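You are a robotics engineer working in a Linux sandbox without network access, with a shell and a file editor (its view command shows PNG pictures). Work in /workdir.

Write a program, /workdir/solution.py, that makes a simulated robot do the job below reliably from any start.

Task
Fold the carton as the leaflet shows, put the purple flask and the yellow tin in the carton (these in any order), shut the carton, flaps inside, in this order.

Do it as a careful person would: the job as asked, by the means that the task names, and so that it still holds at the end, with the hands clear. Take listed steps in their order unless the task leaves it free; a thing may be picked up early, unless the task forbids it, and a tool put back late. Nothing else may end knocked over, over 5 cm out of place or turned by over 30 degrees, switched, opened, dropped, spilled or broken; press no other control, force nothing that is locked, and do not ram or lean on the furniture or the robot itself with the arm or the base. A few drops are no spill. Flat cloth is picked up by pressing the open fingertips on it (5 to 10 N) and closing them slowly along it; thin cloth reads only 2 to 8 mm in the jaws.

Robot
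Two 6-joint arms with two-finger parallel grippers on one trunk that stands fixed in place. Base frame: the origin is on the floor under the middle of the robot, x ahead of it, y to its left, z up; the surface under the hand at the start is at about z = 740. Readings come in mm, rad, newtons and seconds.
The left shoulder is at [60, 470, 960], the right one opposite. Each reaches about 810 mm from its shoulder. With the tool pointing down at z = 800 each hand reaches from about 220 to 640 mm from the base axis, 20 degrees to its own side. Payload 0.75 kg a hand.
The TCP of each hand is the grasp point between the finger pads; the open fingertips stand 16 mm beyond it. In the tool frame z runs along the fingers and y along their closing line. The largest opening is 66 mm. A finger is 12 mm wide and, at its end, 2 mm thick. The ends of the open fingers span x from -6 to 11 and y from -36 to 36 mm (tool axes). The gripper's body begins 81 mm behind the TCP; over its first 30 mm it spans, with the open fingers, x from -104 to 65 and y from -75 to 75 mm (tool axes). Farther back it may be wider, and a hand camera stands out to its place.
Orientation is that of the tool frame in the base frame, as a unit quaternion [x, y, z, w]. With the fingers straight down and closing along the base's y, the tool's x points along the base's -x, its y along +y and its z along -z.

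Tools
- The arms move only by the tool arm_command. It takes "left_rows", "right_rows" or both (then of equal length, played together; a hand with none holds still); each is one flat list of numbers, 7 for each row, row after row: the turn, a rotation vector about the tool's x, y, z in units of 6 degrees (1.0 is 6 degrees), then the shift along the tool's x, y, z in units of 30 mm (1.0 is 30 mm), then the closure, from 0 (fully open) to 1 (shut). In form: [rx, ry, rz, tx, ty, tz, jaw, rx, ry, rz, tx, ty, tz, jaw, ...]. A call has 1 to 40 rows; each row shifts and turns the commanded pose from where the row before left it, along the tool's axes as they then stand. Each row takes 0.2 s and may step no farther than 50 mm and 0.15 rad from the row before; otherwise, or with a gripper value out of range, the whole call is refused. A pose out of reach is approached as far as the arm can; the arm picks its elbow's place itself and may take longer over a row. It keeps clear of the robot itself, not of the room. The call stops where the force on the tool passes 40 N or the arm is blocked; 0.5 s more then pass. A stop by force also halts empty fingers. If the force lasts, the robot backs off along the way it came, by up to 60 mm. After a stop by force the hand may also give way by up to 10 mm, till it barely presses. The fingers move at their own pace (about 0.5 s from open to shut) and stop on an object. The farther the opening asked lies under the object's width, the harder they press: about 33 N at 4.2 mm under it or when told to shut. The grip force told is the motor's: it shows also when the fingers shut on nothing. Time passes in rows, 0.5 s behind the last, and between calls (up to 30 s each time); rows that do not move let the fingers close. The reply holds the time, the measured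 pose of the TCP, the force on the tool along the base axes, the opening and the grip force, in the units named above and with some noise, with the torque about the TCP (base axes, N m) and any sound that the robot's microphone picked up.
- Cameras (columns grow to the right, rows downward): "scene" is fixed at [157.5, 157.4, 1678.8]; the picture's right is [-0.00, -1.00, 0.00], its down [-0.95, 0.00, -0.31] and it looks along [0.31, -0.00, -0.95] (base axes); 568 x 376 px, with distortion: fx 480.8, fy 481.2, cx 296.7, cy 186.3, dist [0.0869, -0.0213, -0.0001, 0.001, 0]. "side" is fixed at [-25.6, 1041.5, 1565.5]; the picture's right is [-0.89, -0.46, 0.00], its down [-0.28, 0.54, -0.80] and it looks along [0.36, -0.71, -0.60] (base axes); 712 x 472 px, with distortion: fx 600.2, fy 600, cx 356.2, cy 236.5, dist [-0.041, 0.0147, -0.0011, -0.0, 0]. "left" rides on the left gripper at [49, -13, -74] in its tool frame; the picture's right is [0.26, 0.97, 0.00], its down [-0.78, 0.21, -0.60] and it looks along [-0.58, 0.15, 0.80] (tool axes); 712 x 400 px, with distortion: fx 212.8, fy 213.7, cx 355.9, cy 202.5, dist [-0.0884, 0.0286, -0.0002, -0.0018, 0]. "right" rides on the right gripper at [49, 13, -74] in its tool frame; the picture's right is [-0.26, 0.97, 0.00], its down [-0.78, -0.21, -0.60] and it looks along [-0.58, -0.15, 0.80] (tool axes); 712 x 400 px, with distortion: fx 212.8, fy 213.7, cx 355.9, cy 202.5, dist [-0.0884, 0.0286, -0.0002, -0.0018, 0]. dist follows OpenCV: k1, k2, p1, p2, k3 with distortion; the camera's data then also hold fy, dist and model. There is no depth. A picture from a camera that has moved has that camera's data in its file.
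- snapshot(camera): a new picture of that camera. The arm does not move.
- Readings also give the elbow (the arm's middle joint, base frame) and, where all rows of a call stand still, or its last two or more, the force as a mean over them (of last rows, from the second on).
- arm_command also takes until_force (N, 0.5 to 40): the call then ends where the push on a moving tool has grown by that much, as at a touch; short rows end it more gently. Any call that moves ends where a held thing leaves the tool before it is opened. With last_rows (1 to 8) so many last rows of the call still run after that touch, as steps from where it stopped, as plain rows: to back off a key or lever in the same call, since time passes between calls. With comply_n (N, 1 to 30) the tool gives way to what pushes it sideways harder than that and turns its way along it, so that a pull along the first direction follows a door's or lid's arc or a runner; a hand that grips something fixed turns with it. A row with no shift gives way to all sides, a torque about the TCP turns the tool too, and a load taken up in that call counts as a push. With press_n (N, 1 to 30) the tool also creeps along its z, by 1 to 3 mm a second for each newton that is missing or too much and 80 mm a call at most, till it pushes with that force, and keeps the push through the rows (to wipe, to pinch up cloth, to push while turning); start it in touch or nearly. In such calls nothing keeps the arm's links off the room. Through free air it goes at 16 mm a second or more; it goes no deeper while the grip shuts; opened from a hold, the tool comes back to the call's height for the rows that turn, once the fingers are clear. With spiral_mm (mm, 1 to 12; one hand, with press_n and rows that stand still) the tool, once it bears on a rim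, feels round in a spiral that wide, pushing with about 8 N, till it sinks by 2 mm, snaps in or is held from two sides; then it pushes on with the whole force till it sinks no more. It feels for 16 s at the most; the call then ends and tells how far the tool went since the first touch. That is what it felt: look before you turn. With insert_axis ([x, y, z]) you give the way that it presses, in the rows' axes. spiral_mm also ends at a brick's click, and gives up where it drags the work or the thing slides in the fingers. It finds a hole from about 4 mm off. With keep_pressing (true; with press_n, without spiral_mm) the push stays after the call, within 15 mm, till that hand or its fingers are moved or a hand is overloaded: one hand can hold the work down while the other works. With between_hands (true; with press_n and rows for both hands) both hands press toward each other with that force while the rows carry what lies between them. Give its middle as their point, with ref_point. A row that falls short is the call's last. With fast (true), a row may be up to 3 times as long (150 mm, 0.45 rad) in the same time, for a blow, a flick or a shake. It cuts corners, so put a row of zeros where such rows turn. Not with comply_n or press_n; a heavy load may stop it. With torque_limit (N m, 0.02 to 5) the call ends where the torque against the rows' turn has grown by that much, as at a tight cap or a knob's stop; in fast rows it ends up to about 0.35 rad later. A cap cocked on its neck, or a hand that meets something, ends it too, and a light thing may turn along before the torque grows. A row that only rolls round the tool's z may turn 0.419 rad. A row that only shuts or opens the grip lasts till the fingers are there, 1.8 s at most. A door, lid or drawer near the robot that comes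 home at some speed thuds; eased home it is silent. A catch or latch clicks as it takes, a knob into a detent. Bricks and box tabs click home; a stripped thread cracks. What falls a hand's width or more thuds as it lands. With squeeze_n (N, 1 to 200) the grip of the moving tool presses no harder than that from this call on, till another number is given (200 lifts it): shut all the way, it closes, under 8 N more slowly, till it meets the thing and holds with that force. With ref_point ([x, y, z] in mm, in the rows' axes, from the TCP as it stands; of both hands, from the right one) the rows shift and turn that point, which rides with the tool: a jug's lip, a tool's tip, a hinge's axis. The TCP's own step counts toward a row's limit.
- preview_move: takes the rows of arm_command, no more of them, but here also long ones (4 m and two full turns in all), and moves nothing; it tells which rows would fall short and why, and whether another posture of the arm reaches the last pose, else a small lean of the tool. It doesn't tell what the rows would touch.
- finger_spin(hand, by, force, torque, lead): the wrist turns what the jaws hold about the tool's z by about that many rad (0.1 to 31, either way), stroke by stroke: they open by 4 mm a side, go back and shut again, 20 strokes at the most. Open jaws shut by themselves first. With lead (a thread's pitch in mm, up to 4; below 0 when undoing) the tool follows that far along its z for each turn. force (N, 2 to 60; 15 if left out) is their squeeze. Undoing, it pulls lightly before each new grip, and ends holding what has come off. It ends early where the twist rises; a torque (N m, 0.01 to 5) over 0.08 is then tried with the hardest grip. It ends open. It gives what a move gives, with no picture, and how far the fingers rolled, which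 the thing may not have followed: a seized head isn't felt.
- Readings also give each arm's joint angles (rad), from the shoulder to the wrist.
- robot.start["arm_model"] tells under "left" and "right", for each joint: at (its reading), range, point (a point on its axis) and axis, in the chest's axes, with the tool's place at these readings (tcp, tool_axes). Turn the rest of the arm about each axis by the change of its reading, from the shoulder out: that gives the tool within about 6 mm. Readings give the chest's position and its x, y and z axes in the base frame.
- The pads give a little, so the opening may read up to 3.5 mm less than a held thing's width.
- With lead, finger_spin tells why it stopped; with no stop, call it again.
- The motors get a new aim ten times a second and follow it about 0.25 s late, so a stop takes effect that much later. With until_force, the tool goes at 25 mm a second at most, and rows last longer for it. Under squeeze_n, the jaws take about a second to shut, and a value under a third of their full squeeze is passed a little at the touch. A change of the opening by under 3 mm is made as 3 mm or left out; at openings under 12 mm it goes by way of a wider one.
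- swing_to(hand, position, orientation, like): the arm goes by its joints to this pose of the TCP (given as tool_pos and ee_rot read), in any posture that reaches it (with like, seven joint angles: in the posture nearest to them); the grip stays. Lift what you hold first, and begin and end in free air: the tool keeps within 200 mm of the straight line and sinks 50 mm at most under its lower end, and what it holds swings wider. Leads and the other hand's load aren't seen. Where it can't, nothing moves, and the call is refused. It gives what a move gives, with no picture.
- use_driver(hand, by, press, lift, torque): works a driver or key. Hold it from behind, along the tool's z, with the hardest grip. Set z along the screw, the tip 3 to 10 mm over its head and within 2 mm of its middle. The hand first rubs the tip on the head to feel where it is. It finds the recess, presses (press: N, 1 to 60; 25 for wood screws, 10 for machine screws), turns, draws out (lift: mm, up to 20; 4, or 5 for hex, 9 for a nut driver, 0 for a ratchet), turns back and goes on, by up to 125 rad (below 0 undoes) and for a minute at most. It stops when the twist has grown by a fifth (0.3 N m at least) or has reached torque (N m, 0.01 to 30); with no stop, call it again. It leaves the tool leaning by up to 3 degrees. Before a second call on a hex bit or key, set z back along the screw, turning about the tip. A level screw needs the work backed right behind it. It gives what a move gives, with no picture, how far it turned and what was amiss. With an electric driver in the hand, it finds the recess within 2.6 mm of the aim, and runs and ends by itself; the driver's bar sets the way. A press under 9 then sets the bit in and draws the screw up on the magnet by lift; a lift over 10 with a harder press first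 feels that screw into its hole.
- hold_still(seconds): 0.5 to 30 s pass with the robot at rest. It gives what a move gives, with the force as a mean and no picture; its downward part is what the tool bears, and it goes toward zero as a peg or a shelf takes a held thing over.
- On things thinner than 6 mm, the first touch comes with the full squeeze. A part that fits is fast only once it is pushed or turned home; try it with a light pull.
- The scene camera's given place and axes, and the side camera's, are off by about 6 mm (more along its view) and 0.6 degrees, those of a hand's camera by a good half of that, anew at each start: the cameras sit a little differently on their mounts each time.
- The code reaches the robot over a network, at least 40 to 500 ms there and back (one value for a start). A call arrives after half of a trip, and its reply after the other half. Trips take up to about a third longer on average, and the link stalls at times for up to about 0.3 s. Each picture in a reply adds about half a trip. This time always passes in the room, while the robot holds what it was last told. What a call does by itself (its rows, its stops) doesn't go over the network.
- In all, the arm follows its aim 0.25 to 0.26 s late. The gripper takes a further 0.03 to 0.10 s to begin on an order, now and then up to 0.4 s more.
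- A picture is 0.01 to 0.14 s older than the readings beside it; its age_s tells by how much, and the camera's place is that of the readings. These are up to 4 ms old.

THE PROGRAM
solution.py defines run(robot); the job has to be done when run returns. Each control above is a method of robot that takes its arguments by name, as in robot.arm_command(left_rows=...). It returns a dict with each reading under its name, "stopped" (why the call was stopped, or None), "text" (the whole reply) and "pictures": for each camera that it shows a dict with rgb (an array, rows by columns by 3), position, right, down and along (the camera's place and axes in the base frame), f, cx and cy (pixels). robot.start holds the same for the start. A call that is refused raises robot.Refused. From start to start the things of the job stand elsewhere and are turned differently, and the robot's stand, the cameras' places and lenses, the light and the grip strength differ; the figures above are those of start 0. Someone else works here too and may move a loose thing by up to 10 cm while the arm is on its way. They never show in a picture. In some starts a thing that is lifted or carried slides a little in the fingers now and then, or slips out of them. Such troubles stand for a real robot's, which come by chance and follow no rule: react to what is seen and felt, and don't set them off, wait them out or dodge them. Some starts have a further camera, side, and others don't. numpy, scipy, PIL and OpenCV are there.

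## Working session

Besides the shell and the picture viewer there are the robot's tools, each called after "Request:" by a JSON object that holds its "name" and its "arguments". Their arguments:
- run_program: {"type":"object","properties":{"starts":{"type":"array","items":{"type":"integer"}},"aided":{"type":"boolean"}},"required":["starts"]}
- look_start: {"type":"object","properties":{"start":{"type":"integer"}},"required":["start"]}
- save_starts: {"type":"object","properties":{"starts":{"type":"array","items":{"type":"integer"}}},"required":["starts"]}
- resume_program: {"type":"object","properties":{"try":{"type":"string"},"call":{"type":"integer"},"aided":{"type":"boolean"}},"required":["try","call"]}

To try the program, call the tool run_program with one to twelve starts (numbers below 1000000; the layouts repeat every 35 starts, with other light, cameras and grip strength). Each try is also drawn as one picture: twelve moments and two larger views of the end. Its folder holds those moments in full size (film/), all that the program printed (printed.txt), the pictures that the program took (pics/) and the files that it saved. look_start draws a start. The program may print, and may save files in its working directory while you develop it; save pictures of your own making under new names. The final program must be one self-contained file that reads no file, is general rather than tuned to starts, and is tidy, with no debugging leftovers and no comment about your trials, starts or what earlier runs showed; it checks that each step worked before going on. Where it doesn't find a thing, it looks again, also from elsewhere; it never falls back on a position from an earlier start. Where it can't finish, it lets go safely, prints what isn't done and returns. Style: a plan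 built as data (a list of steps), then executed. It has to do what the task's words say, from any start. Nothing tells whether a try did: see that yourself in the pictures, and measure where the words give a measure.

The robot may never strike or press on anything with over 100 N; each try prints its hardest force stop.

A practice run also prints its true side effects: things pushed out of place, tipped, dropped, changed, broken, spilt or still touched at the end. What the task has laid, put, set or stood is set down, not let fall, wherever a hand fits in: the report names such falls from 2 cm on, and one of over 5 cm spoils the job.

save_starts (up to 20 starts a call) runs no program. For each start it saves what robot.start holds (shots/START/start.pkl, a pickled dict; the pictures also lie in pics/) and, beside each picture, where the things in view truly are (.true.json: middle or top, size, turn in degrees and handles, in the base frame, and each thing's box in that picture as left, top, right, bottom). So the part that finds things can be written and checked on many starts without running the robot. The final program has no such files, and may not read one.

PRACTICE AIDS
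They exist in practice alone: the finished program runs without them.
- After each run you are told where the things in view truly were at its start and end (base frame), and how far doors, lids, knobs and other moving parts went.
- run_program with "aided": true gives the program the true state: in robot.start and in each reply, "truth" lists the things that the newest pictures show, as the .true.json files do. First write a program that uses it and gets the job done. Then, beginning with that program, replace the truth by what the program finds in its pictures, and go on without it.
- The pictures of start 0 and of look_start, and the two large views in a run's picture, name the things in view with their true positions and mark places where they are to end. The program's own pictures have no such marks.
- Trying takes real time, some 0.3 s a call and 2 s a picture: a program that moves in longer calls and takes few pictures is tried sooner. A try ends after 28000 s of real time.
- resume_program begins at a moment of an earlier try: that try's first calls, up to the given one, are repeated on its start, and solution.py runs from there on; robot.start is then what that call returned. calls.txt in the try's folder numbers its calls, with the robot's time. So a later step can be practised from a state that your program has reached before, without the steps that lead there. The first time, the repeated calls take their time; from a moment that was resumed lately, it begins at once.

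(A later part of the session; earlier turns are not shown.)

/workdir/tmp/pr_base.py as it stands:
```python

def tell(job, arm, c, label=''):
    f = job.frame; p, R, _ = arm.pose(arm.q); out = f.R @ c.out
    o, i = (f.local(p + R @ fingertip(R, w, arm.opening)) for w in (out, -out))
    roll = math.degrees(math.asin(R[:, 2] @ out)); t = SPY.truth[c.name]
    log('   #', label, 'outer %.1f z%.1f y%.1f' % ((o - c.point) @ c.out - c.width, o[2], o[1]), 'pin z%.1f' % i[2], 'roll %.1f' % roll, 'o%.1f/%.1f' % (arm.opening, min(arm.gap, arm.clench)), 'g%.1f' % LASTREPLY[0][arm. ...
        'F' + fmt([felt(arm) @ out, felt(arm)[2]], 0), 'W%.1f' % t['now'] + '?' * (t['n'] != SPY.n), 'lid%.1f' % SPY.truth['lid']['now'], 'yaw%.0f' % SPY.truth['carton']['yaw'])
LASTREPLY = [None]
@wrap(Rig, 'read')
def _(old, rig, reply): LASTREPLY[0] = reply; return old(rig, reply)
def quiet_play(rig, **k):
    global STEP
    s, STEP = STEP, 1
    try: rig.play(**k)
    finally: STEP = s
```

```bash
cd /workdir; cut -c1-200 runs/083_start12/log.txt | grep -v slope; ls runs/083_start12/pics; for s in 1 2 5 6 8 9 10 11 12; do echo "== $s"; awk '/STEP 20/,0' runs/069_start$s/log.txt | sed -n '4,7p' | cut -c1-200; done
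```

```text
291 0s STEP 20 shut the carton, flaps inside
292 950s   r(-84 -58 57) e(-2 1 -3) F(-3 -7 5) o24.1/24  carton=356,-19,741,2,0 pflask=392,-4,756,-13,0 ytin=320,1,756,132,0 back=19 fwing=101 flap=50 nwing=95 fbear=90 nbear=92 fside=88 nside=88 fron
293 950s   look right (360.8 -17.2 1.7) err(4.8 1.8 -0.3) 211/0 tw(-0.3 -0.2 -0.6)
294 953s   r(-85 -23 17) e(-4 -1 -4) F(-0 -3 3) o24.1/24   
295 957s   l(1 289 21) e(1 4 1) F(5 -11 -9) o0.0/0 r(-84 -22 17) e(-3 -0 -3) F(-3 -7 0) o1.8/0   
296 958s   l(0 243 22) e(0 4 -1) F(4 -9 -7) o0.0/0   
297 959s   l(1 237 38) e(1 3 -2) F(1 -4 -2) o0.0/0   
298 960s   l(0 231 55) e(0 4 -2) F(3 -7 -4) o0.0/0  back=23 
299 961s   l(0 224 70) e(0 5 -2) F(3 -8 -4) o0.0/0  lid=2 back=27 
300 962s   l(1 214 86) e(1 4 -1) F(3 -9 -5) o0.0/0  lid=4 back=32 
301 964s   l(1 203 101) e(1 4 -1) F(3 -8 -4) o0.0/0  lid=6 back=36 
302 965s   l(1 191 113) e(1 5 -1) F(2 -7 -3) o0.0/0  back=40 
303 966s   l(1 177 124) e(1 5 -1) F(3 -9 -5) o0.0/0  lid=9 back=45 
304 967s   l(1 162 135) e(1 4 -1) F(4 -9 -5) o0.0/0  back=50 
305 968s   l(1 146 143) e(1 4 -1) F(2 -7 -4) o0.0/0  back=56 
306 969s   l(1 131 149) e(1 4 -1) F(3 -8 -3) o0.0/0  back=62 
307 970s   l(1 116 154) e(1 4 -0) F(2 -6 -2) o0.0/0  back=68 
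308 971s   l(1 100 157) e(1 4 -0) F(1 -5 -2) o0.0/0  back=73 
309 972s   l(1 85 159) e(1 4 0) F(2 -7 -3) o0.0/0  back=79 
310 973s   l(0 69 159) e(0 3 0) F(1 -5 -2) o0.0/0  back=85 nside=90 
311 973s pic scene
312 973s pic side
313 975s   l(-0 53 157) e(-0 4 1) F(3 -7 -4) o0.0/0  back=90 
314 976s   l(0 41 155) e(0 4 1) F(3 -9 -5) o0.0/0  lid=16 
315 976s   l(0 29 150) e(0 4 1) F(3 -8 -4) o0.0/0  lid=22 
316 976s pic scene
317 976s pic side
318 978s   l(1 16 145) e(1 3 2) F(2 -7 -4) o0.0/0  lid=28 
319 978s   l(0 6 138) e(0 4 2) F(3 -7 -5) o0.0/0  lid=34 
320 979s   l(0 -3 130) e(0 3 2) F(3 -8 -6) o0.0/0  lid=40 
321 979s pic scene
322 979s pic side
323 980s   l(0 -13 122) e(0 3 2) F(3 -7 -5) o0.0/0  lid=46 
324 981s   l(-0 -21 112) e(-0 3 3) F(3 -8 -6) o0.0/0  lid=52 
324 981s   >> Trouble with "shut the carton, flaps inside": stop
324 981s   >> FAILED 20 shut the carton, flaps inside
325 990s    ! arm_command heard: thud
326 991s    carton=354,-20,741,0,0 
327 991s   >> END carton=354,-20,741,0,0 pflask=391,-5,756,-14,0 ytin=320,0,756,132,0 lid=52 back=91 fwing=101 flap=50 nwing=95 fbear=90 nbear=92 fside=88 nside=90 front=89 ffear=90 top=82 inner=97 nf
343_right.json
343_right.png
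361_scene.json
361_scene.png
362_side.json
362_side.png
366_scene.json
366_scene.png
367_side.json
367_side.png
371_scene.json
371_scene.png
372_side.json
372_side.png
377_scene.json
377_scene.png
== 1
389 1325s   r(-83 -22 18) e(-1 -0 -2) F(-1 -2 3) o24.1/24   
390 1329s   l(-1 287 20) e(-1 2 -0) F(1 -3 -2) o0.0/0 r(-82 -22 19) e(-1 0 -1) F(-1 -4 -3) o2.0/0   
392 1339s   l(1 -24 111) e(1 -1 1) F(-1 1 -1) o0.0/0  carton=360,-25,741,3,0 pflask=390,-28,756,179,0 lid=53 back=91 nbear=90 
393 1344s   held 
== 2
331 1129s   r(-81 -23 19) e(0 -1 -1) F(-1 -0 1) o23.8/24   
332 1133s   l(-1 284 18) e(-1 -1 -2) F(-1 2 3) o0.0/0 r(-81 -23 19) e(0 -1 -1) F(-2 -2 -4) o1.8/0   
334 1144s   l(1 -25 109) e(1 -1 -0) F(-2 4 2) o0.0/0  carton=361,-30,741,2,0 pflask=393,-16,756,1,0 back=91 lid=54 
335 1148s   held 
== 5
313 1049s   r(-80 -22 18) e(2 0 -2) F(-3 -6 7) o23.9/24   
314 1053s   l(-1 286 21) e(-1 1 1) F(2 -2 0) o0.0/0 r(-79 -21 18) e(2 1 -2) F(-5 -11 3) o1.8/0  carton=352,-17,741,-2,0 ytin=324,6,756,79,0 
316 1063s   l(1 -23 112) e(1 1 3) F(1 -3 -2) o0.0/0  back=91 lid=53 
317 1068s   held 
== 6
395 1184s   r(-82 -24 19) e(-0 -2 -1) F(1 3 1) o24.1/24   
396 1188s   l(-2 285 20) e(-2 -0 0) F(2 -1 -2) o0.0/0 r(-81 -24 19) e(0 -2 -1) F(-1 0 -4) o1.9/0  carton=363,-26,741,2,0 
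398 1198s   l(0 -25 111) e(0 -1 2) F(-0 1 -1) o0.0/0  lid=54 back=91 nbear=90 
399 1202s   held ytin=331,0,756,158,0
== 8
335 1153s   r(-81 -22 20) e(0 0 0) F(-0 -0 1) o23.8/24   
336 1157s   l(-0 287 19) e(-0 2 -1) F(1 -4 -1) o0.0/0 r(-81 -21 21) e(1 1 1) F(-3 -5 -3) o1.7/0  carton=376,-19,741,6,0 
338 1167s   l(2 -23 111) e(2 1 2) F(0 -2 -2) o0.0/0  lid=53 back=91 nbear=90 
339 1172s   held 
== 9
307 989s   r(-79 -24 19) e(2 -2 -1) F(-1 3 -1) o24.3/24   
308 993s   l(-1 285 19) e(-1 0 -1) F(-1 1 2) o0.0/0 r(-79 -24 19) e(2 -2 -1) F(-1 2 -7) o1.8/0  carton=368,-22,741,0,0 
310 1003s   l(2 -23 111) e(2 1 1) F(-2 1 1) o0.0/0  back=91 lid=53 nbear=90 
311 1007s   held 
== 10
351 1118s   r(-81 -22 21) e(0 -0 1) F(1 2 -3) o24.4/24   
352 1122s   l(-4 284 19) e(-4 -1 -1) F(-0 2 2) o0.0/0 r(-81 -22 21) e(1 0 1) F(-1 -2 -6) o1.8/0  carton=361,-27,741,0,0 nside=89 
354 1132s   l(-1 -24 112) e(-1 -0 3) F(1 -1 -1) o0.0/0  lid=53 back=91 nbear=90 
355 1136s   held 
== 11
335 1036s   r(-81 -21 19) e(1 1 -1) F(-2 -4 5) o23.8/24   
336 1040s   l(-0 289 21) e(-0 4 1) F(5 -10 -9) o0.0/0 r(-81 -21 19) e(0 1 -1) F(-2 -6 -1) o2.2/0   
338 1049s   l(2 -23 114) e(2 1 4) F(2 -6 -5) o0.0/0  pflask=384,-40,756,179,0 lid=52 back=91 
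339 1054s   held carton=356,-33,741,2,0
== 12
294 953s   r(-85 -23 17) e(-3 -1 -3) F(-0 -4 5) o24.1/24   
295 957s   l(1 290 20) e(1 5 -0) F(4 -10 -8) o0.0/0 r(-84 -22 16) e(-3 -0 -4) F(-3 -8 1) o1.9/0   
297 966s   l(-0 -21 112) e(-0 3 3) F(3 -7 -4) o0.0/0  carton=361,-26,741,-2,0 pflask=398,-12,756,-16,0 ytin=326,-4,756,129,0 lid=50 back=91 flap=11 
298 971s   held 
```

```bash
cd /workdir; python3 - <<'EOF'
import cv2, numpy as np
ims=[]
for a,b in ((366,367),(371,372)):
    s=cv2.imread(f'runs/083_start12/pics/{a}_scene.png'); d=cv2.imread(f'runs/083_start12/pics/{b}_side.png')
    s=cv2.resize(s[130:300,250:480],None,fx=3,fy=3,interpolation=cv2.INTER_CUBIC); d=cv2.resize(d[90:260,260:490],None,fx=3,fy=3,interpolation=cv2.INTER_CUBIC)
    ims.append(np.hstack([s,d]))
cv2.imwrite('tmp/s.png',np.vstack(ims))
EOF
```

```text
(no output)
```

View /workdir/tmp/s.png

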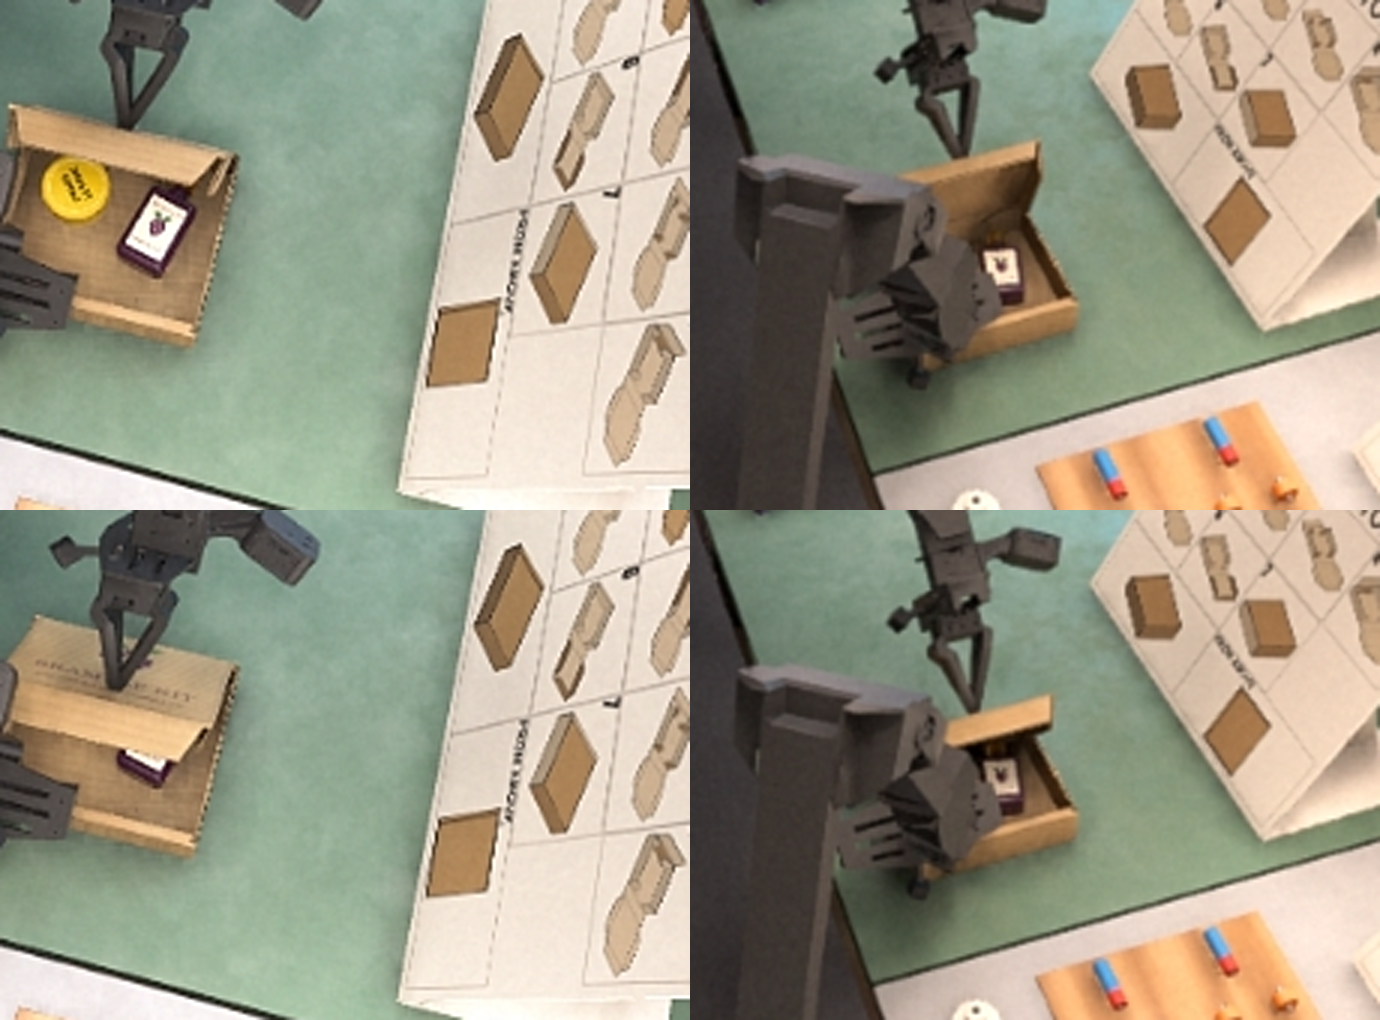

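```bash
cd /workdir; cat tmp/pr6.py; cat src/3_vision.py
```

```text
exec(open('/workdir/tmp/pr_base.py').read())
def prise(self, arm, c, camera, angles, squeeze=11, A=8, down=20, pitch=0, yaw=0, wait=2):
    log('   # ---', c.name, list(angles), 'squeeze', squeeze, 'A', A, 'down', down, 'pitch', pitch, 'yaw', yaw)
    f, out = self.frame, self.frame.R @ c.out
    edge = f(c.outside(0, c.width))
    def go(label='', **k):
        quiet_play(self.rig, **k)
        if label: tell(self, arm, c, label)
    def hand(roll, gap, way):
        e = np.array([-1, arm.side, 0]) * abs(camera)
        R = f.R @ spun(np.cross(e, -np.radians(pitch) * Z - np.radians(yaw) * c.out)) @ attitude(c.out, roll, camera)
        return R, fingertip(R, way, gap), gap
    arm.to(edge + 5 * out + 8 * Z, *hand(-5, OPENING, out))
    arm.to(edge + 5 * out, step=4)
    arm.to(force=-4 * Z)
    arm.to(edge, force=-4 * Z - 4 * out, step=2)
    arm.to(force=-18 * Z - 4 * out); go('press')
    for k in range(1, 9):
        arm.to(edge, *hand(-5 + .8 * k, OPENING - 3.2 * k, out))
        arm.wait(2)
        go(squeeze_n=min(squeeze, 11))
        gripped = arm.opening > arm.gap + 2.5
        if gripped: break
    tell(self, arm, c, 'grip')
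    if gripped:
        pin, lead = c.outside(0, c.width - arm.opening) + Z * THICK, .8 * k - 2.8
        arm.clench = arm.opening - 10
        for angle in angles:
            v = c.outside(angle, c.width) - pin
            roll = math.degrees(math.atan2(v[2], v @ c.out)) + .4 * (angle == 0) + lead
            arm.to(f(pin), *hand(roll, np.linalg.norm(v), -out), force=-down * Z - A * out, rows=2)
        arm.wait(wait)
        go('top', squeeze_n=squeeze)
    arm.clench = OPENING
    arm.to(gap=min(arm.opening + 3, OPENING), force=-6 * Z, rows=4)
    arm.to(gap=OPENING, rows=4)
    arm.to(edge + 5 * out + (4 + c.width * sin(angles[-1])) * Z, force=[0, 0, 0], tip=hand(0, OPENING, out)[1])
    go('free')
    arm.to(edge + 6 * out + 25 * Z, *hand(-5, OPENING, out))
    arm.wait(2)
    go('off', squeeze_n=200)
def test(self):
    arm = self.left; camera = -Y
    self.park(arm)
    self.hold(self.right, (0, 130), gap=30)
    for name, s in (('far wing', 1), ('near wing', -1)):
        c = Crease(name, np.array([77 * s, 195, 0]), s * X, 29.5)
        R = self.frame.R @ attitude(c.out, -5, camera)
        arm.swing(self.frame(c.outside(0, c.width + 6) + 100 * Z), R, fingertip(R, self.frame.R @ c.out))
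        arm.to(self.frame(c.outside(0, c.width + 6) + 25 * Z))
        arm.wait(2)
        for kw in TESTS[s]:
            self.eyes.look(arm)
            prise(self, arm, c, camera, **kw)
        arm.to(self.frame(100 * s, 270, 80))
    self.park(arm)
PLAN[15] = Step('test', test)
full = dict(angles=range(0, 31, 6), wait=10)
TESTS = {s: [dict(angles=[0, 4], A=4), dict(full, squeeze=14)] for s in (1, -1)}


# ---------------------------------------------------------------- pictures

class Map:
    """A grid over the table; rows run along the base's x, columns along its y."""

    def __init__(self, x, y, pitch):
        self.corner, self.pitch = np.array([x[0], y[0]]), pitch
        self.x, self.y = np.meshgrid(np.arange(*x, pitch), np.arange(*y, pitch), indexing='ij')
        self.size = self.x.shape

    def points(self, height=0.0):
        return np.stack([self.x, self.y, np.full(self.size, TABLE + height)], -1)

    def cells(self, P):
        return ((P[..., :2] - self.corner) / self.pitch)[..., ::-1]

    def cover(self, areas, frame):
        """The cells within any of these rectangles of a frame."""
        x, y, _ = np.moveaxis(frame.local(self.points()), 2, 0)
        return np.any([(x0 <= x) & (x <= x1) & (y0 <= y) & (y <= y1) for x0, x1, y0, y1 in areas], 0)

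    def clearance(self, taken):
        """How far each cell is from the taken ones; below zero within them."""
        outside, inside = (cv2.distanceTransform(mask.astype(np.uint8), cv2.DIST_L2, 5) for mask in (~taken, taken))
        return (outside - inside) * self.pitch


def sample(image, uv):
    uv = np.asarray(uv, np.float32)
    shape, uv = uv.shape[:-1], uv.reshape(-1, uv.shape[-2], 2)
    values = cv2.remap(image.astype(np.float32, copy=False), uv[..., 0], uv[..., 1], cv2.INTER_LINEAR)
    return values.reshape(shape + image.shape[2:])


def grown(mask, cells):
    return cv2.dilate(mask.astype(np.uint8), cv2.getStructuringElement(cv2.MORPH_ELLIPSE, (2 * cells + 1,) * 2))


class View:
    """A picture with its camera (R's rows: right, down, along) and its colours, judged against the table's."""

    def __init__(self, picture, pose=None, fingers=()):
        self.p, self.R = pose or self.given(picture)
        self.focus = np.array([picture['f'], picture.get('fy', picture['f'])])
        self.middle = np.array([picture['cx'], picture['cy']])
        self.dist = np.array(picture.get('dist', np.zeros(5)), float)
        self.rgb = cv2.GaussianBlur(np.asarray(picture['rgb'], np.float32), (0, 0), .7) + 3
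        self.size = self.rgb.shape[:2]
        logs = np.log(self.rgb)
        tones = np.dstack([logs[..., 0] - logs[..., 1], logs[..., 2] - logs[..., 1], logs[..., 1]])
        red, blue, light = np.moveaxis(tones - self.table_tone(tones), 2, 0)
        hidden = np.zeros(self.size, np.uint8)
        for finger in fingers:
            cv2.fillConvexPoly(hidden, cv2.convexHull(self.project(finger).astype(np.int32)), 1)
        light = self.light = np.where((grown(hidden, 12) > 0) & (light < -.35), -9, light)
        self.table = (red < .12) & (blue > -.3) & (blue < .3 + .2 * light) & (light > -1.2) & (self.rgb[..., 0] < 238)
        self.card = (red > .16) & (blue < -.03) & (blue > -.3 - red) & (light > -1.2)
        self.yellow = ~self.table & (blue < -.03 - red) & ((red < .45) | (blue < -1)) & (light > -1.2)
        self.purple = (red + blue > .42) & (blue > .03) & (blue < red + .05) & (abs(light + 3) < 2.8)
        self.pale = ~self.table & ~self.card & (light > -.3)

    @staticmethod
    def given(picture):
        axes = np.array([picture['right'], picture['down'], picture['along']], float)
        return np.array(picture['position'], float), squared_up(axes)

    def table_tone(self, tones):
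        """The table and the card make two peaks in redness, a known way apart."""
        seen = sample(tones, self.project(Map((230, 570), (-130, 340), 4).points())).reshape(-1, 3)
        seen = seen[seen[:, 2] > 4.3]
        trial = np.arange(-.3, .04, .01)
        near = [np.exp(-((seen[:, :1] - trial - lead) / .04) ** 2).sum(0) for lead in (0, .32)]
        best = trial[np.argmax(np.sqrt(near[0]) + .6 * np.sqrt(near[1]))]
        table = seen[abs(seen[:, 0] - best) < .05]
        return np.median(table, 0) if len(table) > 30 else np.array([best if len(seen) > 30 else -.15, -.16, 5])

    def project(self, P, twist=None):
        p, R = (self.p, self.R) if twist is None else self.twisted(twist)
        c = (P - p) @ R.T
        xy = c[..., :2] / np.maximum(c[..., 2:], np.linalg.norm(c[..., :2], axis=-1, keepdims=True) / 3 + 1e-6)
        x, y = xy[..., 0], xy[..., 1]
        k1, k2, p1, p2, k3 = self.dist
        r2 = x * x + y * y
        s = np.minimum(r2, 4.5)
        gain = 1 + s * (k1 + s * (k2 + s * k3))
        return self.middle + self.focus * np.stack([x * gain + 2 * p1 * x * y + p2 * (r2 + 2 * x * x),
                                                    y * gain + 2 * p2 * x * y + p1 * (r2 + 2 * y * y)], -1)

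    def twisted(self, twist):
        return self.p + twist[:3], self.R @ spun(twist[3:]).T

    def placed(self, p, R):
        view = copy.copy(self)
        view.p, view.R = p, R
        return view

    def matter(self, thing):
        """How much each pixel speaks for being part of the thing, from -1 to 1."""
        if thing.name == 'carton':
            return self.card.astype(np.float32) - self.table
        if thing.name == 'yellow tin':
            votes = np.select([self.yellow, self.table | self.purple, self.card, self.pale], [1, -1, -.6, .6], -.2)
        else:
            votes = np.select([self.purple, self.table, self.yellow, self.card, self.pale], [1, -1, 0, -.6, .7], .1)
        return votes.astype(np.float32)


def search(view, thing, guess, span, turns):
    """The frame within span of the guess whose silhouette best covers the thing's colours, and how well (to 1)."""
    shape = thing.shape()[:2]
    radius = np.linalg.norm(shape[..., :2], axis=-1).max() + 20
    pitch, level = max(1.5, radius / 80), shape[..., 2].mean()
    wide = Map((guess.x - radius - span, guess.x + radius + span), (guess.y - radius - span, guess.y + radius + span), pitch)
    own = Map((guess.x - radius, guess.x + radius), (guess.y - radius, guess.y + radius), pitch)
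    matter = sample(view.matter(thing), view.project(wide.points(level)))
    found = []
    for turn in turns:
        rays = guess.moved(0, 0, turn)(shape) - view.p
        mask = thing.draw(own.cells(view.p + rays * (TABLE + level - view.p[2]) / np.minimum(rays[..., 2:], -5)), own.size)
        rim = grown(mask, 7) - grown(mask, 1)
        stencil = (.6 * mask / max(mask.sum(), 1) - .4 * rim / max(rim.sum(), 1)).astype(np.float32)
        _, score, _, (column, row) = cv2.minMaxLoc(cv2.matchTemplate(matter, stencil, cv2.TM_CCORR))
        found.append((score, guess.moved(row * pitch - span, column * pitch - span, turn)))
    score, frame = max(found, key=lambda pair: pair[0])
    return frame, score


Fit = namedtuple('Fit', 'frame angles twist shift covariance agreed denied')


def fit(view, thing, frame, camera_doubt, frame_doubt, angle_doubts={}, ignored=(), steps=(2, 1, 1, .5)):
    """Draws the thing's silhouette onto its border with the table, by moving camera, thing and hinges.

    Each may move as far as its doubt: a matrix that makes the camera's twist, the others' standard deviations.
    """
    hinges, angles, n = list(angle_doubts), thing.angles, 6
    used = thing.plain & ~thing.borne_by(*ignored)
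    matter = view.matter(thing)
    inside = matter > 0 if thing.name == 'carton' else ~view.table
    layers = np.dstack([inside, view.table, view.rgb]).astype(np.float32)

    def state(x):
        bent = {h: angles[h] + angle_doubts[h] * v for h, v in zip(hinges, x[n + 3:])}
        return frame.moved(*x[n:n + 3] * frame_doubt), {**angles, **bent}, camera_doubt @ x[:n]

    def pixels(x):
        place, bent, twist = state(x)
        return view.project(place(thing.shape(bent)), twist)

    x = np.zeros(n + 3 + len(hinges))
    for step in steps:
        uv = pixels(x)
        face, index, normal = silhouette(view, thing, uv, used)
        if len(index) < 8:
            return Fit(frame, angles, np.zeros(6), np.zeros(6), np.eye(6), 0, 0)
        at = uv[face, index]
        miss, found = border(layers, at, normal, step)
        slopes = np.array([((pixels(x + .01 * d)[face, index] - at) * normal).sum(1) / .01 for d in np.eye(len(x))]).T
        change, noise = np.zeros(len(x)), max(1.5 * step, .7)
        for scale in (6, 3, 1.5, 1, 1):
            weight = found / (1 + ((slopes @ change - miss) / noise / scale) ** 2) / (2 * noise) ** 2
            information = slopes.T * weight @ slopes + np.eye(len(x))
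            change = np.linalg.solve(information, slopes.T @ (weight * miss) - x)
        x += change
    agreed = found & (abs(slopes @ change - miss) < 1.5)
    within, beyond = (sample(np.dstack([matter, view.light]), at + d * normal) for d in (-5, 5))
    denied = (within[:, 0] < -.5) | (beyond[:, 0] > .5) & (abs(within[:, 1] - beyond[:, 1]) < .15)
    denied = len(np.unique(at[denied & ~agreed] // 5, axis=0))
    return Fit(*state(x), x[:6], np.linalg.inv(information)[:6, :6], agreed.sum(), denied)


def silhouette(view, thing, uv, used):
    """The outline points that border on the background: their face, their number and the way out of the thing."""
    along = uv[2] - uv[0]
    across = along[:, ::-1] * [1, -1] / (np.linalg.norm(along, axis=1, keepdims=True) + 1e-9)
    index, normal = np.tile(np.arange(len(across)), 2), np.r_[across, -across]
    face = (((uv[1] - uv[0])[index] * normal).sum(1) > 0).astype(int)
    at, mask = uv[face, index], thing.draw(uv, view.size)
    keep = used[index] & (at > 3).all(1) & (at < np.array(view.size[::-1]) - 4).all(1)
    keep &= sample(mask, at + 2.5 * normal) + sample(mask, at + 5 * normal) < .1
    return face[keep], index[keep], normal[keep]


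def border(layers, at, normal, step, count=11):
    """How far along each normal the thing's colour gives way to the table's, and whether it does."""
    lag = max(1, round(2 / step))
    k = np.arange(-count - lag - 1, count + lag + 2)
    profile = sample(layers, at[:, None] + normal[:, None] * (k * step)[:, None])
    inside, table, rgb = profile[..., 0], profile[..., 1], profile[..., 2:]

    def shifted(values, by):
        return values[:, lag + 1 + by:lag + 2 + by + 2 * count]
    gate = (shifted(inside, -lag) + shifted(inside, -lag - 1) > 1.2) & (shifted(table, lag) + shifted(table, lag + 1) > 1.2)
    rise = np.linalg.norm(shifted(rgb, 1) - shifted(rgb, -1), axis=2)
    turning = .3 + np.maximum(shifted(table, lag // 2 + 1) - shifted(table, -(lag // 2) - 1), 0)
    score = gate * rise * turning * np.exp(-.5 * np.linspace(-1, 1, 2 * count + 1) ** 2)
    best, rows = np.clip(score.argmax(1), 1, 2 * count - 1), np.arange(len(at))
    a, b, c = (rise[rows, best + d] for d in (-1, 0, 1))
    fine = np.clip(.5 * (a - c) / np.minimum(a - 2 * b + c, -1e-6), -1, 1)
    return (best - count + fine) * step, score[rows, best] > 0


def best_angle(view, thing, name, angles):
    """That angle of a hinge at which the parts on it best cover the card's colour and follow the picture's edges."""
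    moving, matter = thing.borne_by(name), view.matter(thing)
    own = thing.plain & (thing.owner == list(thing.parts).index(name))
    others = thing.draw(view.project(thing.frame(thing.shape()[:2])), view.size, ~moving)
    light = np.where(view.light > -9, view.light, np.nan).astype(np.float32)
    scores = []
    for angle in angles:
        uv = view.project(thing.frame(thing.shape({name: angle})))
        covered = (thing.draw(uv, view.size, moving) > others) * matter
        along = uv[2, own] - uv[0, own]
        length = np.linalg.norm(along, axis=1, keepdims=True) + 1e-9
        across = along[:, ::-1] * [1, -1] / length
        rise = [np.nan_to_num(abs(sample(light, at + 1.2 * across) - sample(light, at - 1.2 * across))) for at in uv[:2, own]]
        scores.append(covered.sum() / length.mean() ** 2 / 16 + np.tanh(np.array(rise) / .08).sum() / 2)
    return float(angles[np.argmax(scores)])
```

```bash
cd /workdir; cat dev/looks.py; cat dev/sub.py; cat dev/v.py; grep -h ">>" runs/069_start*/log.txt | cut -c1-170 | grep -v END
```

```text
"""looks.py RUN... : replays the tracker on recorded looks"""
exec(open('/workdir/dev/lib.py').read())
import os
NM=lambda v:{k:t['now'] for k,t in v['truth'].items() if k in blank()}
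def setup(run):
    d,V=load(run);st=pickle.load(open(d+'/start.pkl','rb'));return d,V,{h:Arm(h,st) for h in HANDS}
def replay(d,v,arms,shift=None,ears=False):
    view,c=revive(d,v);e=Eyes(None);e.carton=c;a=arms[v['camera']];a.mount,a.offset=v['mount'],v['offset']
    if ears:
        for n in c.angles:
            if n.endswith(' ear') and not c.angles[n] and c.angles[n.split()[0]+' side']>50: c.angles[n]=-6
    if shift is not None: c.frame=c.frame.moved(*shift)
    return e.follow(view,eye_jacobian(a,v['q'])*SLACK,v['unsure']),view,c
if __name__=='__main__':
  for run in sys.argv[1:]:
    d,V,arms=setup(run);out=[]
    for n,v in V.items():
        if 'unsure' in v and v['camera'] in HANDS:
            r,view,c=replay(d,v,arms,ears=True);t=v['truth']['carton']
            out.append(f"{n}{v['camera'][0]}:"+('%d/%d'%(r.agreed,r.denied)+('(%.0f,%.0f,%.1f)'%(r.frame.x-t['centre'][0],r.frame.y-t['centre'][1],r.frame.yaw-t['yaw']))*bool(os.environ.get('E')) if r else 'NONE'))
    print(run,*out)
def sub(f,*pairs):
    f='/workdir/'+f; s=open(f).read()
    for a,b in zip(pairs[::2],pairs[1::2]):
        assert a in s,a
        s=s.replace(a,b)
    open(f,'w').write(s)
"""v.py RUN:n[c|r|f] ... : overlays (c classes, r raw, f refitted with silhouette points)"""
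import sys;ARGS=sys.argv[1:];sys.argv=sys.argv[:1];exec(open('/workdir/dev/looks.py').read())
ims=[]
for a in ARGS:
    if ':' in a: run,a=a.split(':');d,V,arms=setup(run)
    v=V[int(a.rstrip('crf'))];view,c=revive(d,v,True)
    if a.endswith('f'):
        view,c=revive(d,v);A=arms[v['camera']];A.mount,A.offset=v['mount'],v['offset']
        for n in c.angles:
            if n.endswith(' ear') and not c.angles[n] and c.angles[n.split()[0]+' side']>50: c.angles[n]=-6
        r=fit(view,c,c.frame,eye_jacobian(A,v['q'])*SLACK,np.array([5,5,2]),{n:3 for n,x in c.angles.items() if x and n not in v['unsure']},v['unsure'],(3,2,1,1,.5))
        print(a,r.agreed,r.denied,{k:(round(x),round(NM(v).get(k,999))) for k,x in r.angles.items() if x});im=overlay(view,c,r.frame,r.angles,r.twist)
    else: im=cv2.imread(v['file']) if a.endswith('r') else overlay(view,c,c.frame,im=classes(view) if a.endswith('c') else None)
    ims.append(label(im,run+' '+a))
sheet(ims,'/workdir/tmp/s.png',2,712)
295 985s   >> Trouble with "fold the lid's wings": the edge of the near wing does not come up
407 1398s   >> ok to 21
257 806s   >> Trouble with "fold the lid's wings": the edge of the near wing does not come up
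372 1189s   >> ok to 21
153 489s   >> Trouble with "bend the inner wall": a move was cut short: stopped in row 3 (right hand): the force on the tool passed its limit at 40 N (the readings are fr
216 661s   >> Trouble with "slide the carton to where its lid is in reach": the left camera does not show the carton
223 675s   >> Trouble with "slide the carton to where its lid is in reach": the left camera does not show the carton
353 1103s   >> ok to 21
311 1016s   >> Trouble with "shut the carton, flaps inside": the right camera does not show the carton
339 1109s   >> Trouble with "shut the carton, flaps inside": the right camera does not show the carton
367 1202s   >> Trouble with "shut the carton, flaps inside": the lid rests at 0 degrees
384 1250s   >> Trouble with "shut the carton, flaps inside": the left hand cannot reach [ 403. -183.  824.]
384 1250s   >> FAILED 20 shut the carton, flaps inside
238 737s   >> Trouble with "fold the lid's wings": the edge of the far wing does not come up
274 830s   >> Trouble with "fold the lid's wings": the edge of the far wing does not come up
309 931s   >> Trouble with "fold the lid's wings": a move went out of reach
320 970s   >> Trouble with "fold the lid's wings": a move went out of reach
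320 970s   >> FAILED 15 fold the lid's wings
80 214s   >> Trouble with "slide the blank to where its far side is in reach": the carton does not slide to its place
285 886s   >> Trouble with "fold the lid's wings": the edge of the near wing does not come up
295 913s   >> Trouble with "fold the lid's wings": the right camera does not show the carton
312 975s   >> Trouble with "fold the lid's wings": the near wing rests at 40 degrees
329 1036s   >> Trouble with "fold the lid's wings": the near wing rests at 42 degrees
329 1036s   >> FAILED 15 fold the lid's wings
159 553s   >> Trouble with "bend the inner wall": the left camera does not show the carton
179 628s   >> Trouble with "raise the front wall and roll it over the ears": the left camera does not show the carton
349 1202s   >> ok to 21
55 116s   >> Trouble with "make room for folding": the yellow tin has been moved
176 577s   >> Trouble with "raise the front wall and roll it over the ears": a move was cut short: stopped in row 12 (right hand): the force on the tool passed its limit 
334 1122s   >> ok to 21
271 809s   >> Trouble with "fold the lid's wings": the edge of the near wing does not come up
310 901s   >> Trouble with "fold the lid's wings": the edge of the near wing does not come up
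413 1251s   >> ok to 21
243 767s   >> Trouble with "fold the lid's wings": the edge of the far wing does not come up
304 929s   >> Trouble with "fold the lid's wings": the edge of the near wing does not come up
342 1027s   >> Trouble with "fold the lid's wings": the edge of the near wing does not come up
356 1069s   >> Trouble with "fold the lid's wings": a move went out of reach
356 1069s   >> FAILED 15 fold the lid's wings
315 1091s   >> Trouble with "put the purple flask in the carton": the purple flask does not lie on the floor of the carton
353 1223s   >> ok to 21
325 1058s   >> ok to 21
```

```bash
cd /workdir; cat dev/prises.py; python3 dev/prises.py runs/069_start* 2>&1 | tail -70 | cut -c1-200
```

```text
import sys,re,glob
for run in sys.argv[1:]:
  for d in sorted(glob.glob(f'runs/{run}*'), key=lambda s:int(s.split('start')[1])):
    try: L=open(d+'/log.txt').read().split('\n')
    except: continue
    step=None; out={}
    for i,l in enumerate(L):
        m=re.search(r'STEP (\d+)',l)
        if m: step=int(m[1])
        if step in (4,6,10,15,16) and re.search(r'o[\d.]+/63',l):
            j=i
            seq=[]
            while True:
                m=re.search(r'[lr]\((\S+) (\S+) (\S+)\) e\(.*?\) F\(.*?\) o([\d.]+)/(\d+)',L[j])
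                if not m or m[5]=='66': break
                seq.append(m); j+=1
            if len(seq)<2: continue
            x=float(seq[0][1]); name={4:'fs',6:'ns',10:'top',16:'flap'}.get(step) or ('fw' if x>0 else 'nw')
            ok=float(seq[-1][4])>int(seq[-1][5])+1.5
            out.setdefault(name,[]).append(f"{'+' if ok else '-'}k{len(seq)-1}:{float(seq[-2][4])-float(seq[-1][4]):.0f}")
    print(d[5:], '  '.join(f"{k} {' '.join(v)}" for k,v in out.items()))
```

```bash
cd /workdir; python3 dev/prises.py 069 | cut -c1-220; awk '/STEP 15/,0' runs/069_start13/log.txt | cut -c1-180 | head -90
```

```text
069_start1 fs +k4:6  ns -k6:10 +k6:4  top +k5:6  fw -k4:12 -k5:12 +k4:6  nw -k5:12 -k5:12 -k6:11 -k5:12 +k4:2  flap +k5:5
069_start2 fs +k4:5  ns +k6:3  top +k4:5  fw -k4:10 +k4:2  nw -k5:9 -k4:12 +k5:3  flap +k5:2
069_start5 fs +k4:2  ns +k5:2  top +k5:4  fw +k4:2  nw +k4:2  flap +k5:3
069_start6 fs +k5:2  ns +k6:2  top +k5:8  fw -k4:12 +k3:8  nw +k5:9 +k6:9 -k5:9 -k5:10 +k5:9 -k5:10 +k5:3  flap +k4:3
069_start7 fs -k4:9 +k4:6  ns +k5:3  top -k5:14 +k5:7  fw -k4:9 -k4:12 -k4:12 -k4:9 +k5:6  nw -k5:12 -k5:10 -k5:12 -k4:12 -k5:11 -k4:12
069_start8 fs +k4:3  ns +k5:2  top +k4:8  fw -k4:10 +k4:3  nw +k1:3  flap +k5:3
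069_start9 fs +k4:2  ns +k5:3  top +k4:5  fw +k4:2  nw -k1:11 +k4:3  flap +k5:3
069_start10 fs +k4:2  ns +k5:3  top +k5:8  fw +k4:2  nw -k5:10 -k5:10 -k5:12 -k4:9 +k5:3  flap +k5:4
069_start11 fs +k4:2  ns +k4:3  top +k1:2 +k4:8  fw +k4:5  nw -k5:12 +k5:4  flap +k5:4
069_start12 fs +k4:3  ns +k5:2  top +k5:5  fw +k4:2  nw +k4:2  flap +k6:4
069_start13 fs -k4:11 +k5:8  ns +k5:2  top +k6:8  fw -k4:9 -k4:10 -k4:10 -k4:10 -k4:10 -k4:9 -k4:12 +k5:6
069_start14 fs +k4:6  ns +k5:2  top +k5:6  fw +k4:6  nw -k5:10 -k5:11 -k5:11
210 666s STEP 15 fold the lid's wings
211 672s   r(-1 129 48) e(-1 -1 -2) F(-1 -1 3) o29.9/30   
212 672s   look right (357.9 -35.1 0.2) err(1.9 3.9 0.2) 100/1 tw(-0.2 -0.8 -1.8)
213 681s   l(111 194 25) e(-2 -1 -0) F(-0 1 2) o66.0/66 r(-0 129 3) e(-0 -1 0) F(-1 -1 -19) o29.9/30  carton=355,-41,742,0,0 
214 681s   look left (357.9 -36.5 0.3) err(2.9 4.5 0.3) 85/0 tw(-0.5 0.8 -1.8)
215 685s   l(105 197 -1) e(-2 2 -1) F(-5 0 -15) o64.2/63   
216 687s   l(104 198 -1) e(-3 3 -1) F(-4 -0 -15) o60.8/60   
217 688s   l(103 198 -1) e(-4 3 -1) F(-3 -1 -17) o57.2/56   
218 690s   l(103 198 -0) e(-4 3 -0) F(0 -3 -20) o56.7/53   
219 695s   l(46 198 2) e(-4 3 -0) F(-2 -3 -23) o47.8/47   
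220 698s   l(110 195 18) e(-2 -0 -0) F(-1 1 1) o65.5/66   
221 700s   l(113 195 24) e(0 0 -1) F(-1 1 2) o65.5/66   
222 700s   look left (357.5 -36.7 1.3) err(2.5 4.3 0.3) 86/0 tw(-0.6 0.6 -1.8)
223 704s   l(106 196 -1) e(-1 1 -1) F(-5 0 -16) o64.2/63   
224 706s   l(105 197 -1) e(-1 2 -1) F(-4 0 -16) o60.8/60   
225 707s   l(105 197 -1) e(-1 2 -1) F(-4 0 -16) o58.2/56   
226 708s   l(105 197 -0) e(-1 2 -0) F(-1 -2 -19) o58.0/53  fwing=2 
227 714s   l(46 197 2) e(-3 2 -1) F(-4 -1 -21) o47.8/48   
228 716s   l(109 196 17) e(-3 1 -2) F(3 -2 -2) o66.0/66   
229 718s   l(113 195 24) e(1 0 -1) F(-1 0 1) o66.0/66   
230 718s   look left (357.5 -36.9 1.9) err(2.5 4.1 0.9) 85/0 tw(-0.7 0.5 -1.8)
231 723s   l(106 196 -1) e(-0 1 -1) F(-6 2 -14) o64.2/63  carton=355,-41,742,2,0 
232 724s   l(106 197 -1) e(-1 2 -1) F(-5 1 -15) o61.1/60   
233 726s   l(105 197 -0) e(-1 2 -0) F(-6 1 -14) o58.0/56   
234 727s   l(105 197 0) e(-1 2 0) F(-2 -1 -18) o58.0/53   
235 732s   l(47 198 2) e(-2 3 -1) F(-5 -1 -19) o48.4/48   
236 735s   l(109 195 17) e(-3 -0 -2) F(0 1 1) o65.8/66   
237 737s   l(113 195 24) e(1 0 -1) F(-2 1 3) o65.8/66   
238 737s   look left (357.6 -36.8 2.4) err(1.6 4.2 0.4) 85/0 tw(-0.7 0.5 -1.9)
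238 737s   >> Trouble with "fold the lid's wings": the edge of the far wing does not come up
241 741s   l(115 194 25) e(0 -0 1) F(1 -1 -2) o65.8/66 r(0 131 3) e(-0 1 0) F(-0 -0 0) o40.0/40   
244 752s   look scene (357.0 -37.8 2.4) err(2.0 3.2 0.4) 384/1 tw(0.0 0.0 0.0)
244 752s   spot scene carton (357.0 -37.8 2.4) err(2.0 3.2 0.4)
245 756s   l(0 190 134) e(0 -0 -1) F(-2 3 4) o65.8/66   
246 756s   look left (357.5 -39.9 2.5) err(2.5 1.1 0.5) 233/0 tw(0.3 0.3 0.4)
246 756s   measure far wing 0.0 true 0
246 756s   measure near wing 3.0 true 0
247 765s   r(-1 131 50) e(-1 1 0) F(-1 -4 2) o29.9/30   
248 765s   look right (356.6 -37.2 2.6) err(1.6 3.8 0.6) 102/0 tw(-0.3 -1.0 -1.7)
249 774s   l(111 194 23) e(-1 -1 -2) F(-2 2 4) o65.8/66 r(0 129 3) e(0 -1 0) F(-1 -1 -19) o29.6/30   
250 774s   look left (356.7 -37.5 2.8) err(2.7 3.5 0.8) 84/0 tw(-0.8 0.6 -2.0)
251 778s   l(105 197 -1) e(-1 2 -1) F(-6 1 -14) o64.2/63   
252 780s   l(104 198 -1) e(-3 3 -1) F(-2 -1 -18) o60.8/60   
253 781s   l(104 198 -1) e(-3 3 -1) F(-2 -2 -18) o57.2/56   
254 782s   l(103 198 -0) e(-3 3 -0) F(-0 -3 -20) o57.2/53   
255 788s   l(46 199 2) e(-4 4 -1) F(-3 -2 -21) o47.6/47   
256 790s   l(110 195 19) e(-1 -0 1) F(2 -1 -2) o66.0/66   
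257 792s   l(114 195 24) e(1 -0 -1) F(-1 1 1) o66.0/66   
258 792s   look left (356.5 -37.4 3.7) err(1.5 3.6 0.7) 86/0 tw(-0.8 0.4 -1.7)
259 797s   l(106 196 -1) e(-1 1 -1) F(-4 -0 -17) o64.2/63   
260 798s   l(105 196 -1) e(-1 1 -1) F(-4 0 -16) o60.6/60  carton=355,-42,742,4,0 
261 800s   l(105 197 -1) e(-2 2 -1) F(-4 0 -16) o57.7/56   
262 801s   l(105 197 -0) e(-2 2 -0) F(-1 -2 -20) o57.7/53   
263 806s   l(47 198 2) e(-2 3 -1) F(-4 -2 -22) o48.1/48   
264 809s   l(109 195 19) e(-3 -0 -0) F(3 -1 -3) o66.0/66   
265 811s   l(113 194 26) e(1 -1 1) F(0 -0 -1) o66.0/66   
266 811s   look left (356.4 -37.2 4.4) err(1.4 3.8 0.4) 87/0 tw(-0.9 0.5 -1.8)
267 816s   l(105 197 -1) e(-1 2 -1) F(-4 -0 -17) o64.5/63   
268 817s   l(105 198 -1) e(-2 3 -1) F(-3 -1 -17) o60.8/60   
269 819s   l(104 198 -1) e(-2 3 -1) F(-2 -2 -18) o57.5/56   
270 820s   l(104 198 -1) e(-2 3 -1) F(-1 -2 -20) o57.5/53   
271 825s   l(46 199 2) e(-3 4 -0) F(-3 -3 -23) o48.1/48   
272 828s   l(109 195 19) e(-2 -0 1) F(3 -2 -3) o66.0/66   
273 830s   l(113 194 25) e(1 -1 0) F(-0 0 0) o66.0/66   
274 830s   look left (356.7 -36.7 5.3) err(0.7 4.3 0.3) 86/0 tw(-1.1 0.4 -2.0)
274 830s   >> Trouble with "fold the lid's wings": the edge of the far wing does not come up
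277 834s   l(116 192 25) e(0 -0 1) F(0 -0 -1) o66.0/66 r(2 129 3) e(0 0 0) F(0 0 -0) o40.3/40   
280 845s   look scene (355.4 -38.2 5.4) err(1.4 2.8 0.4) 401/1 tw(0.0 0.0 0.0)
280 845s   spot scene carton (355.4 -38.2 5.4) err(1.4 2.8 0.4)
281 850s   l(-0 189 134) e(-0 -1 -1) F(-1 2 2) o66.0/66   
282 850s   look left (356.6 -41.3 5.6) err(2.6 -0.3 0.6) 222/0 tw(0.3 0.2 0.5)
282 850s   measure far wing 0.0 true 1
282 850s   measure near wing 4.5 true 0
283 859s   r(-3 128 48) e(-3 -2 -2) F(-0 -1 3) o29.9/30   
284 859s   look right (355.5 -37.1 5.6) err(1.5 3.9 0.6) 101/0 tw(-0.1 -1.2 -1.7)
285 868s   l(113 195 24) e(0 -0 -1) F(-1 1 2) o66.0/66 r(0 130 3) e(0 -0 0) F(-0 -0 -19) o29.9/30  carton=353,-41,742,5,0 
286 868s   look left (355.6 -36.9 5.9) err(2.6 4.1 0.9) 86/0 tw(-0.9 0.5 -1.8)
287 872s   l(106 196 -1) e(-1 1 -1) F(-4 0 -16) o64.2/63   
288 873s   l(105 197 -1) e(-1 2 -1) F(-4 0 -15) o61.1/60   
289 875s   l(105 197 -1) e(-2 2 -1) F(-4 -0 -16) o58.0/56   
290 876s   l(105 197 -0) e(-2 2 -0) F(-1 -2 -19) o58.0/53   
291 881s   l(46 198 2) e(-2 3 -1) F(-3 -2 -21) o46.5/48   
292 884s   l(108 196 18) e(-3 1 -1) F(3 -1 -1) o66.0/66   
293 886s   l(113 194 26) e(1 -1 1) F(0 -0 -1) o66.0/66   
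294 886s   look left (355.5 -37.2 6.5) err(2.5 3.8 0.5) 85/0 tw(-0.8 0.5 -1.7)
295 890s   l(106 196 -1) e(-1 1 -1) F(-4 0 -16) o64.2/63   
296 892s   l(105 197 -1) e(-2 2 -1) F(-4 -0 -16) o60.6/60  carton=354,-41,742,7,0 
297 893s   l(104 198 -1) e(-2 3 -1) F(-2 -2 -20) o57.2/56   
298 895s   l(104 198 0) e(-3 3 0) F(-1 -2 -20) o55.6/53   
299 896s   l(104 198 1) e(-3 3 1) F(1 -4 -23) o55.6/50   
```

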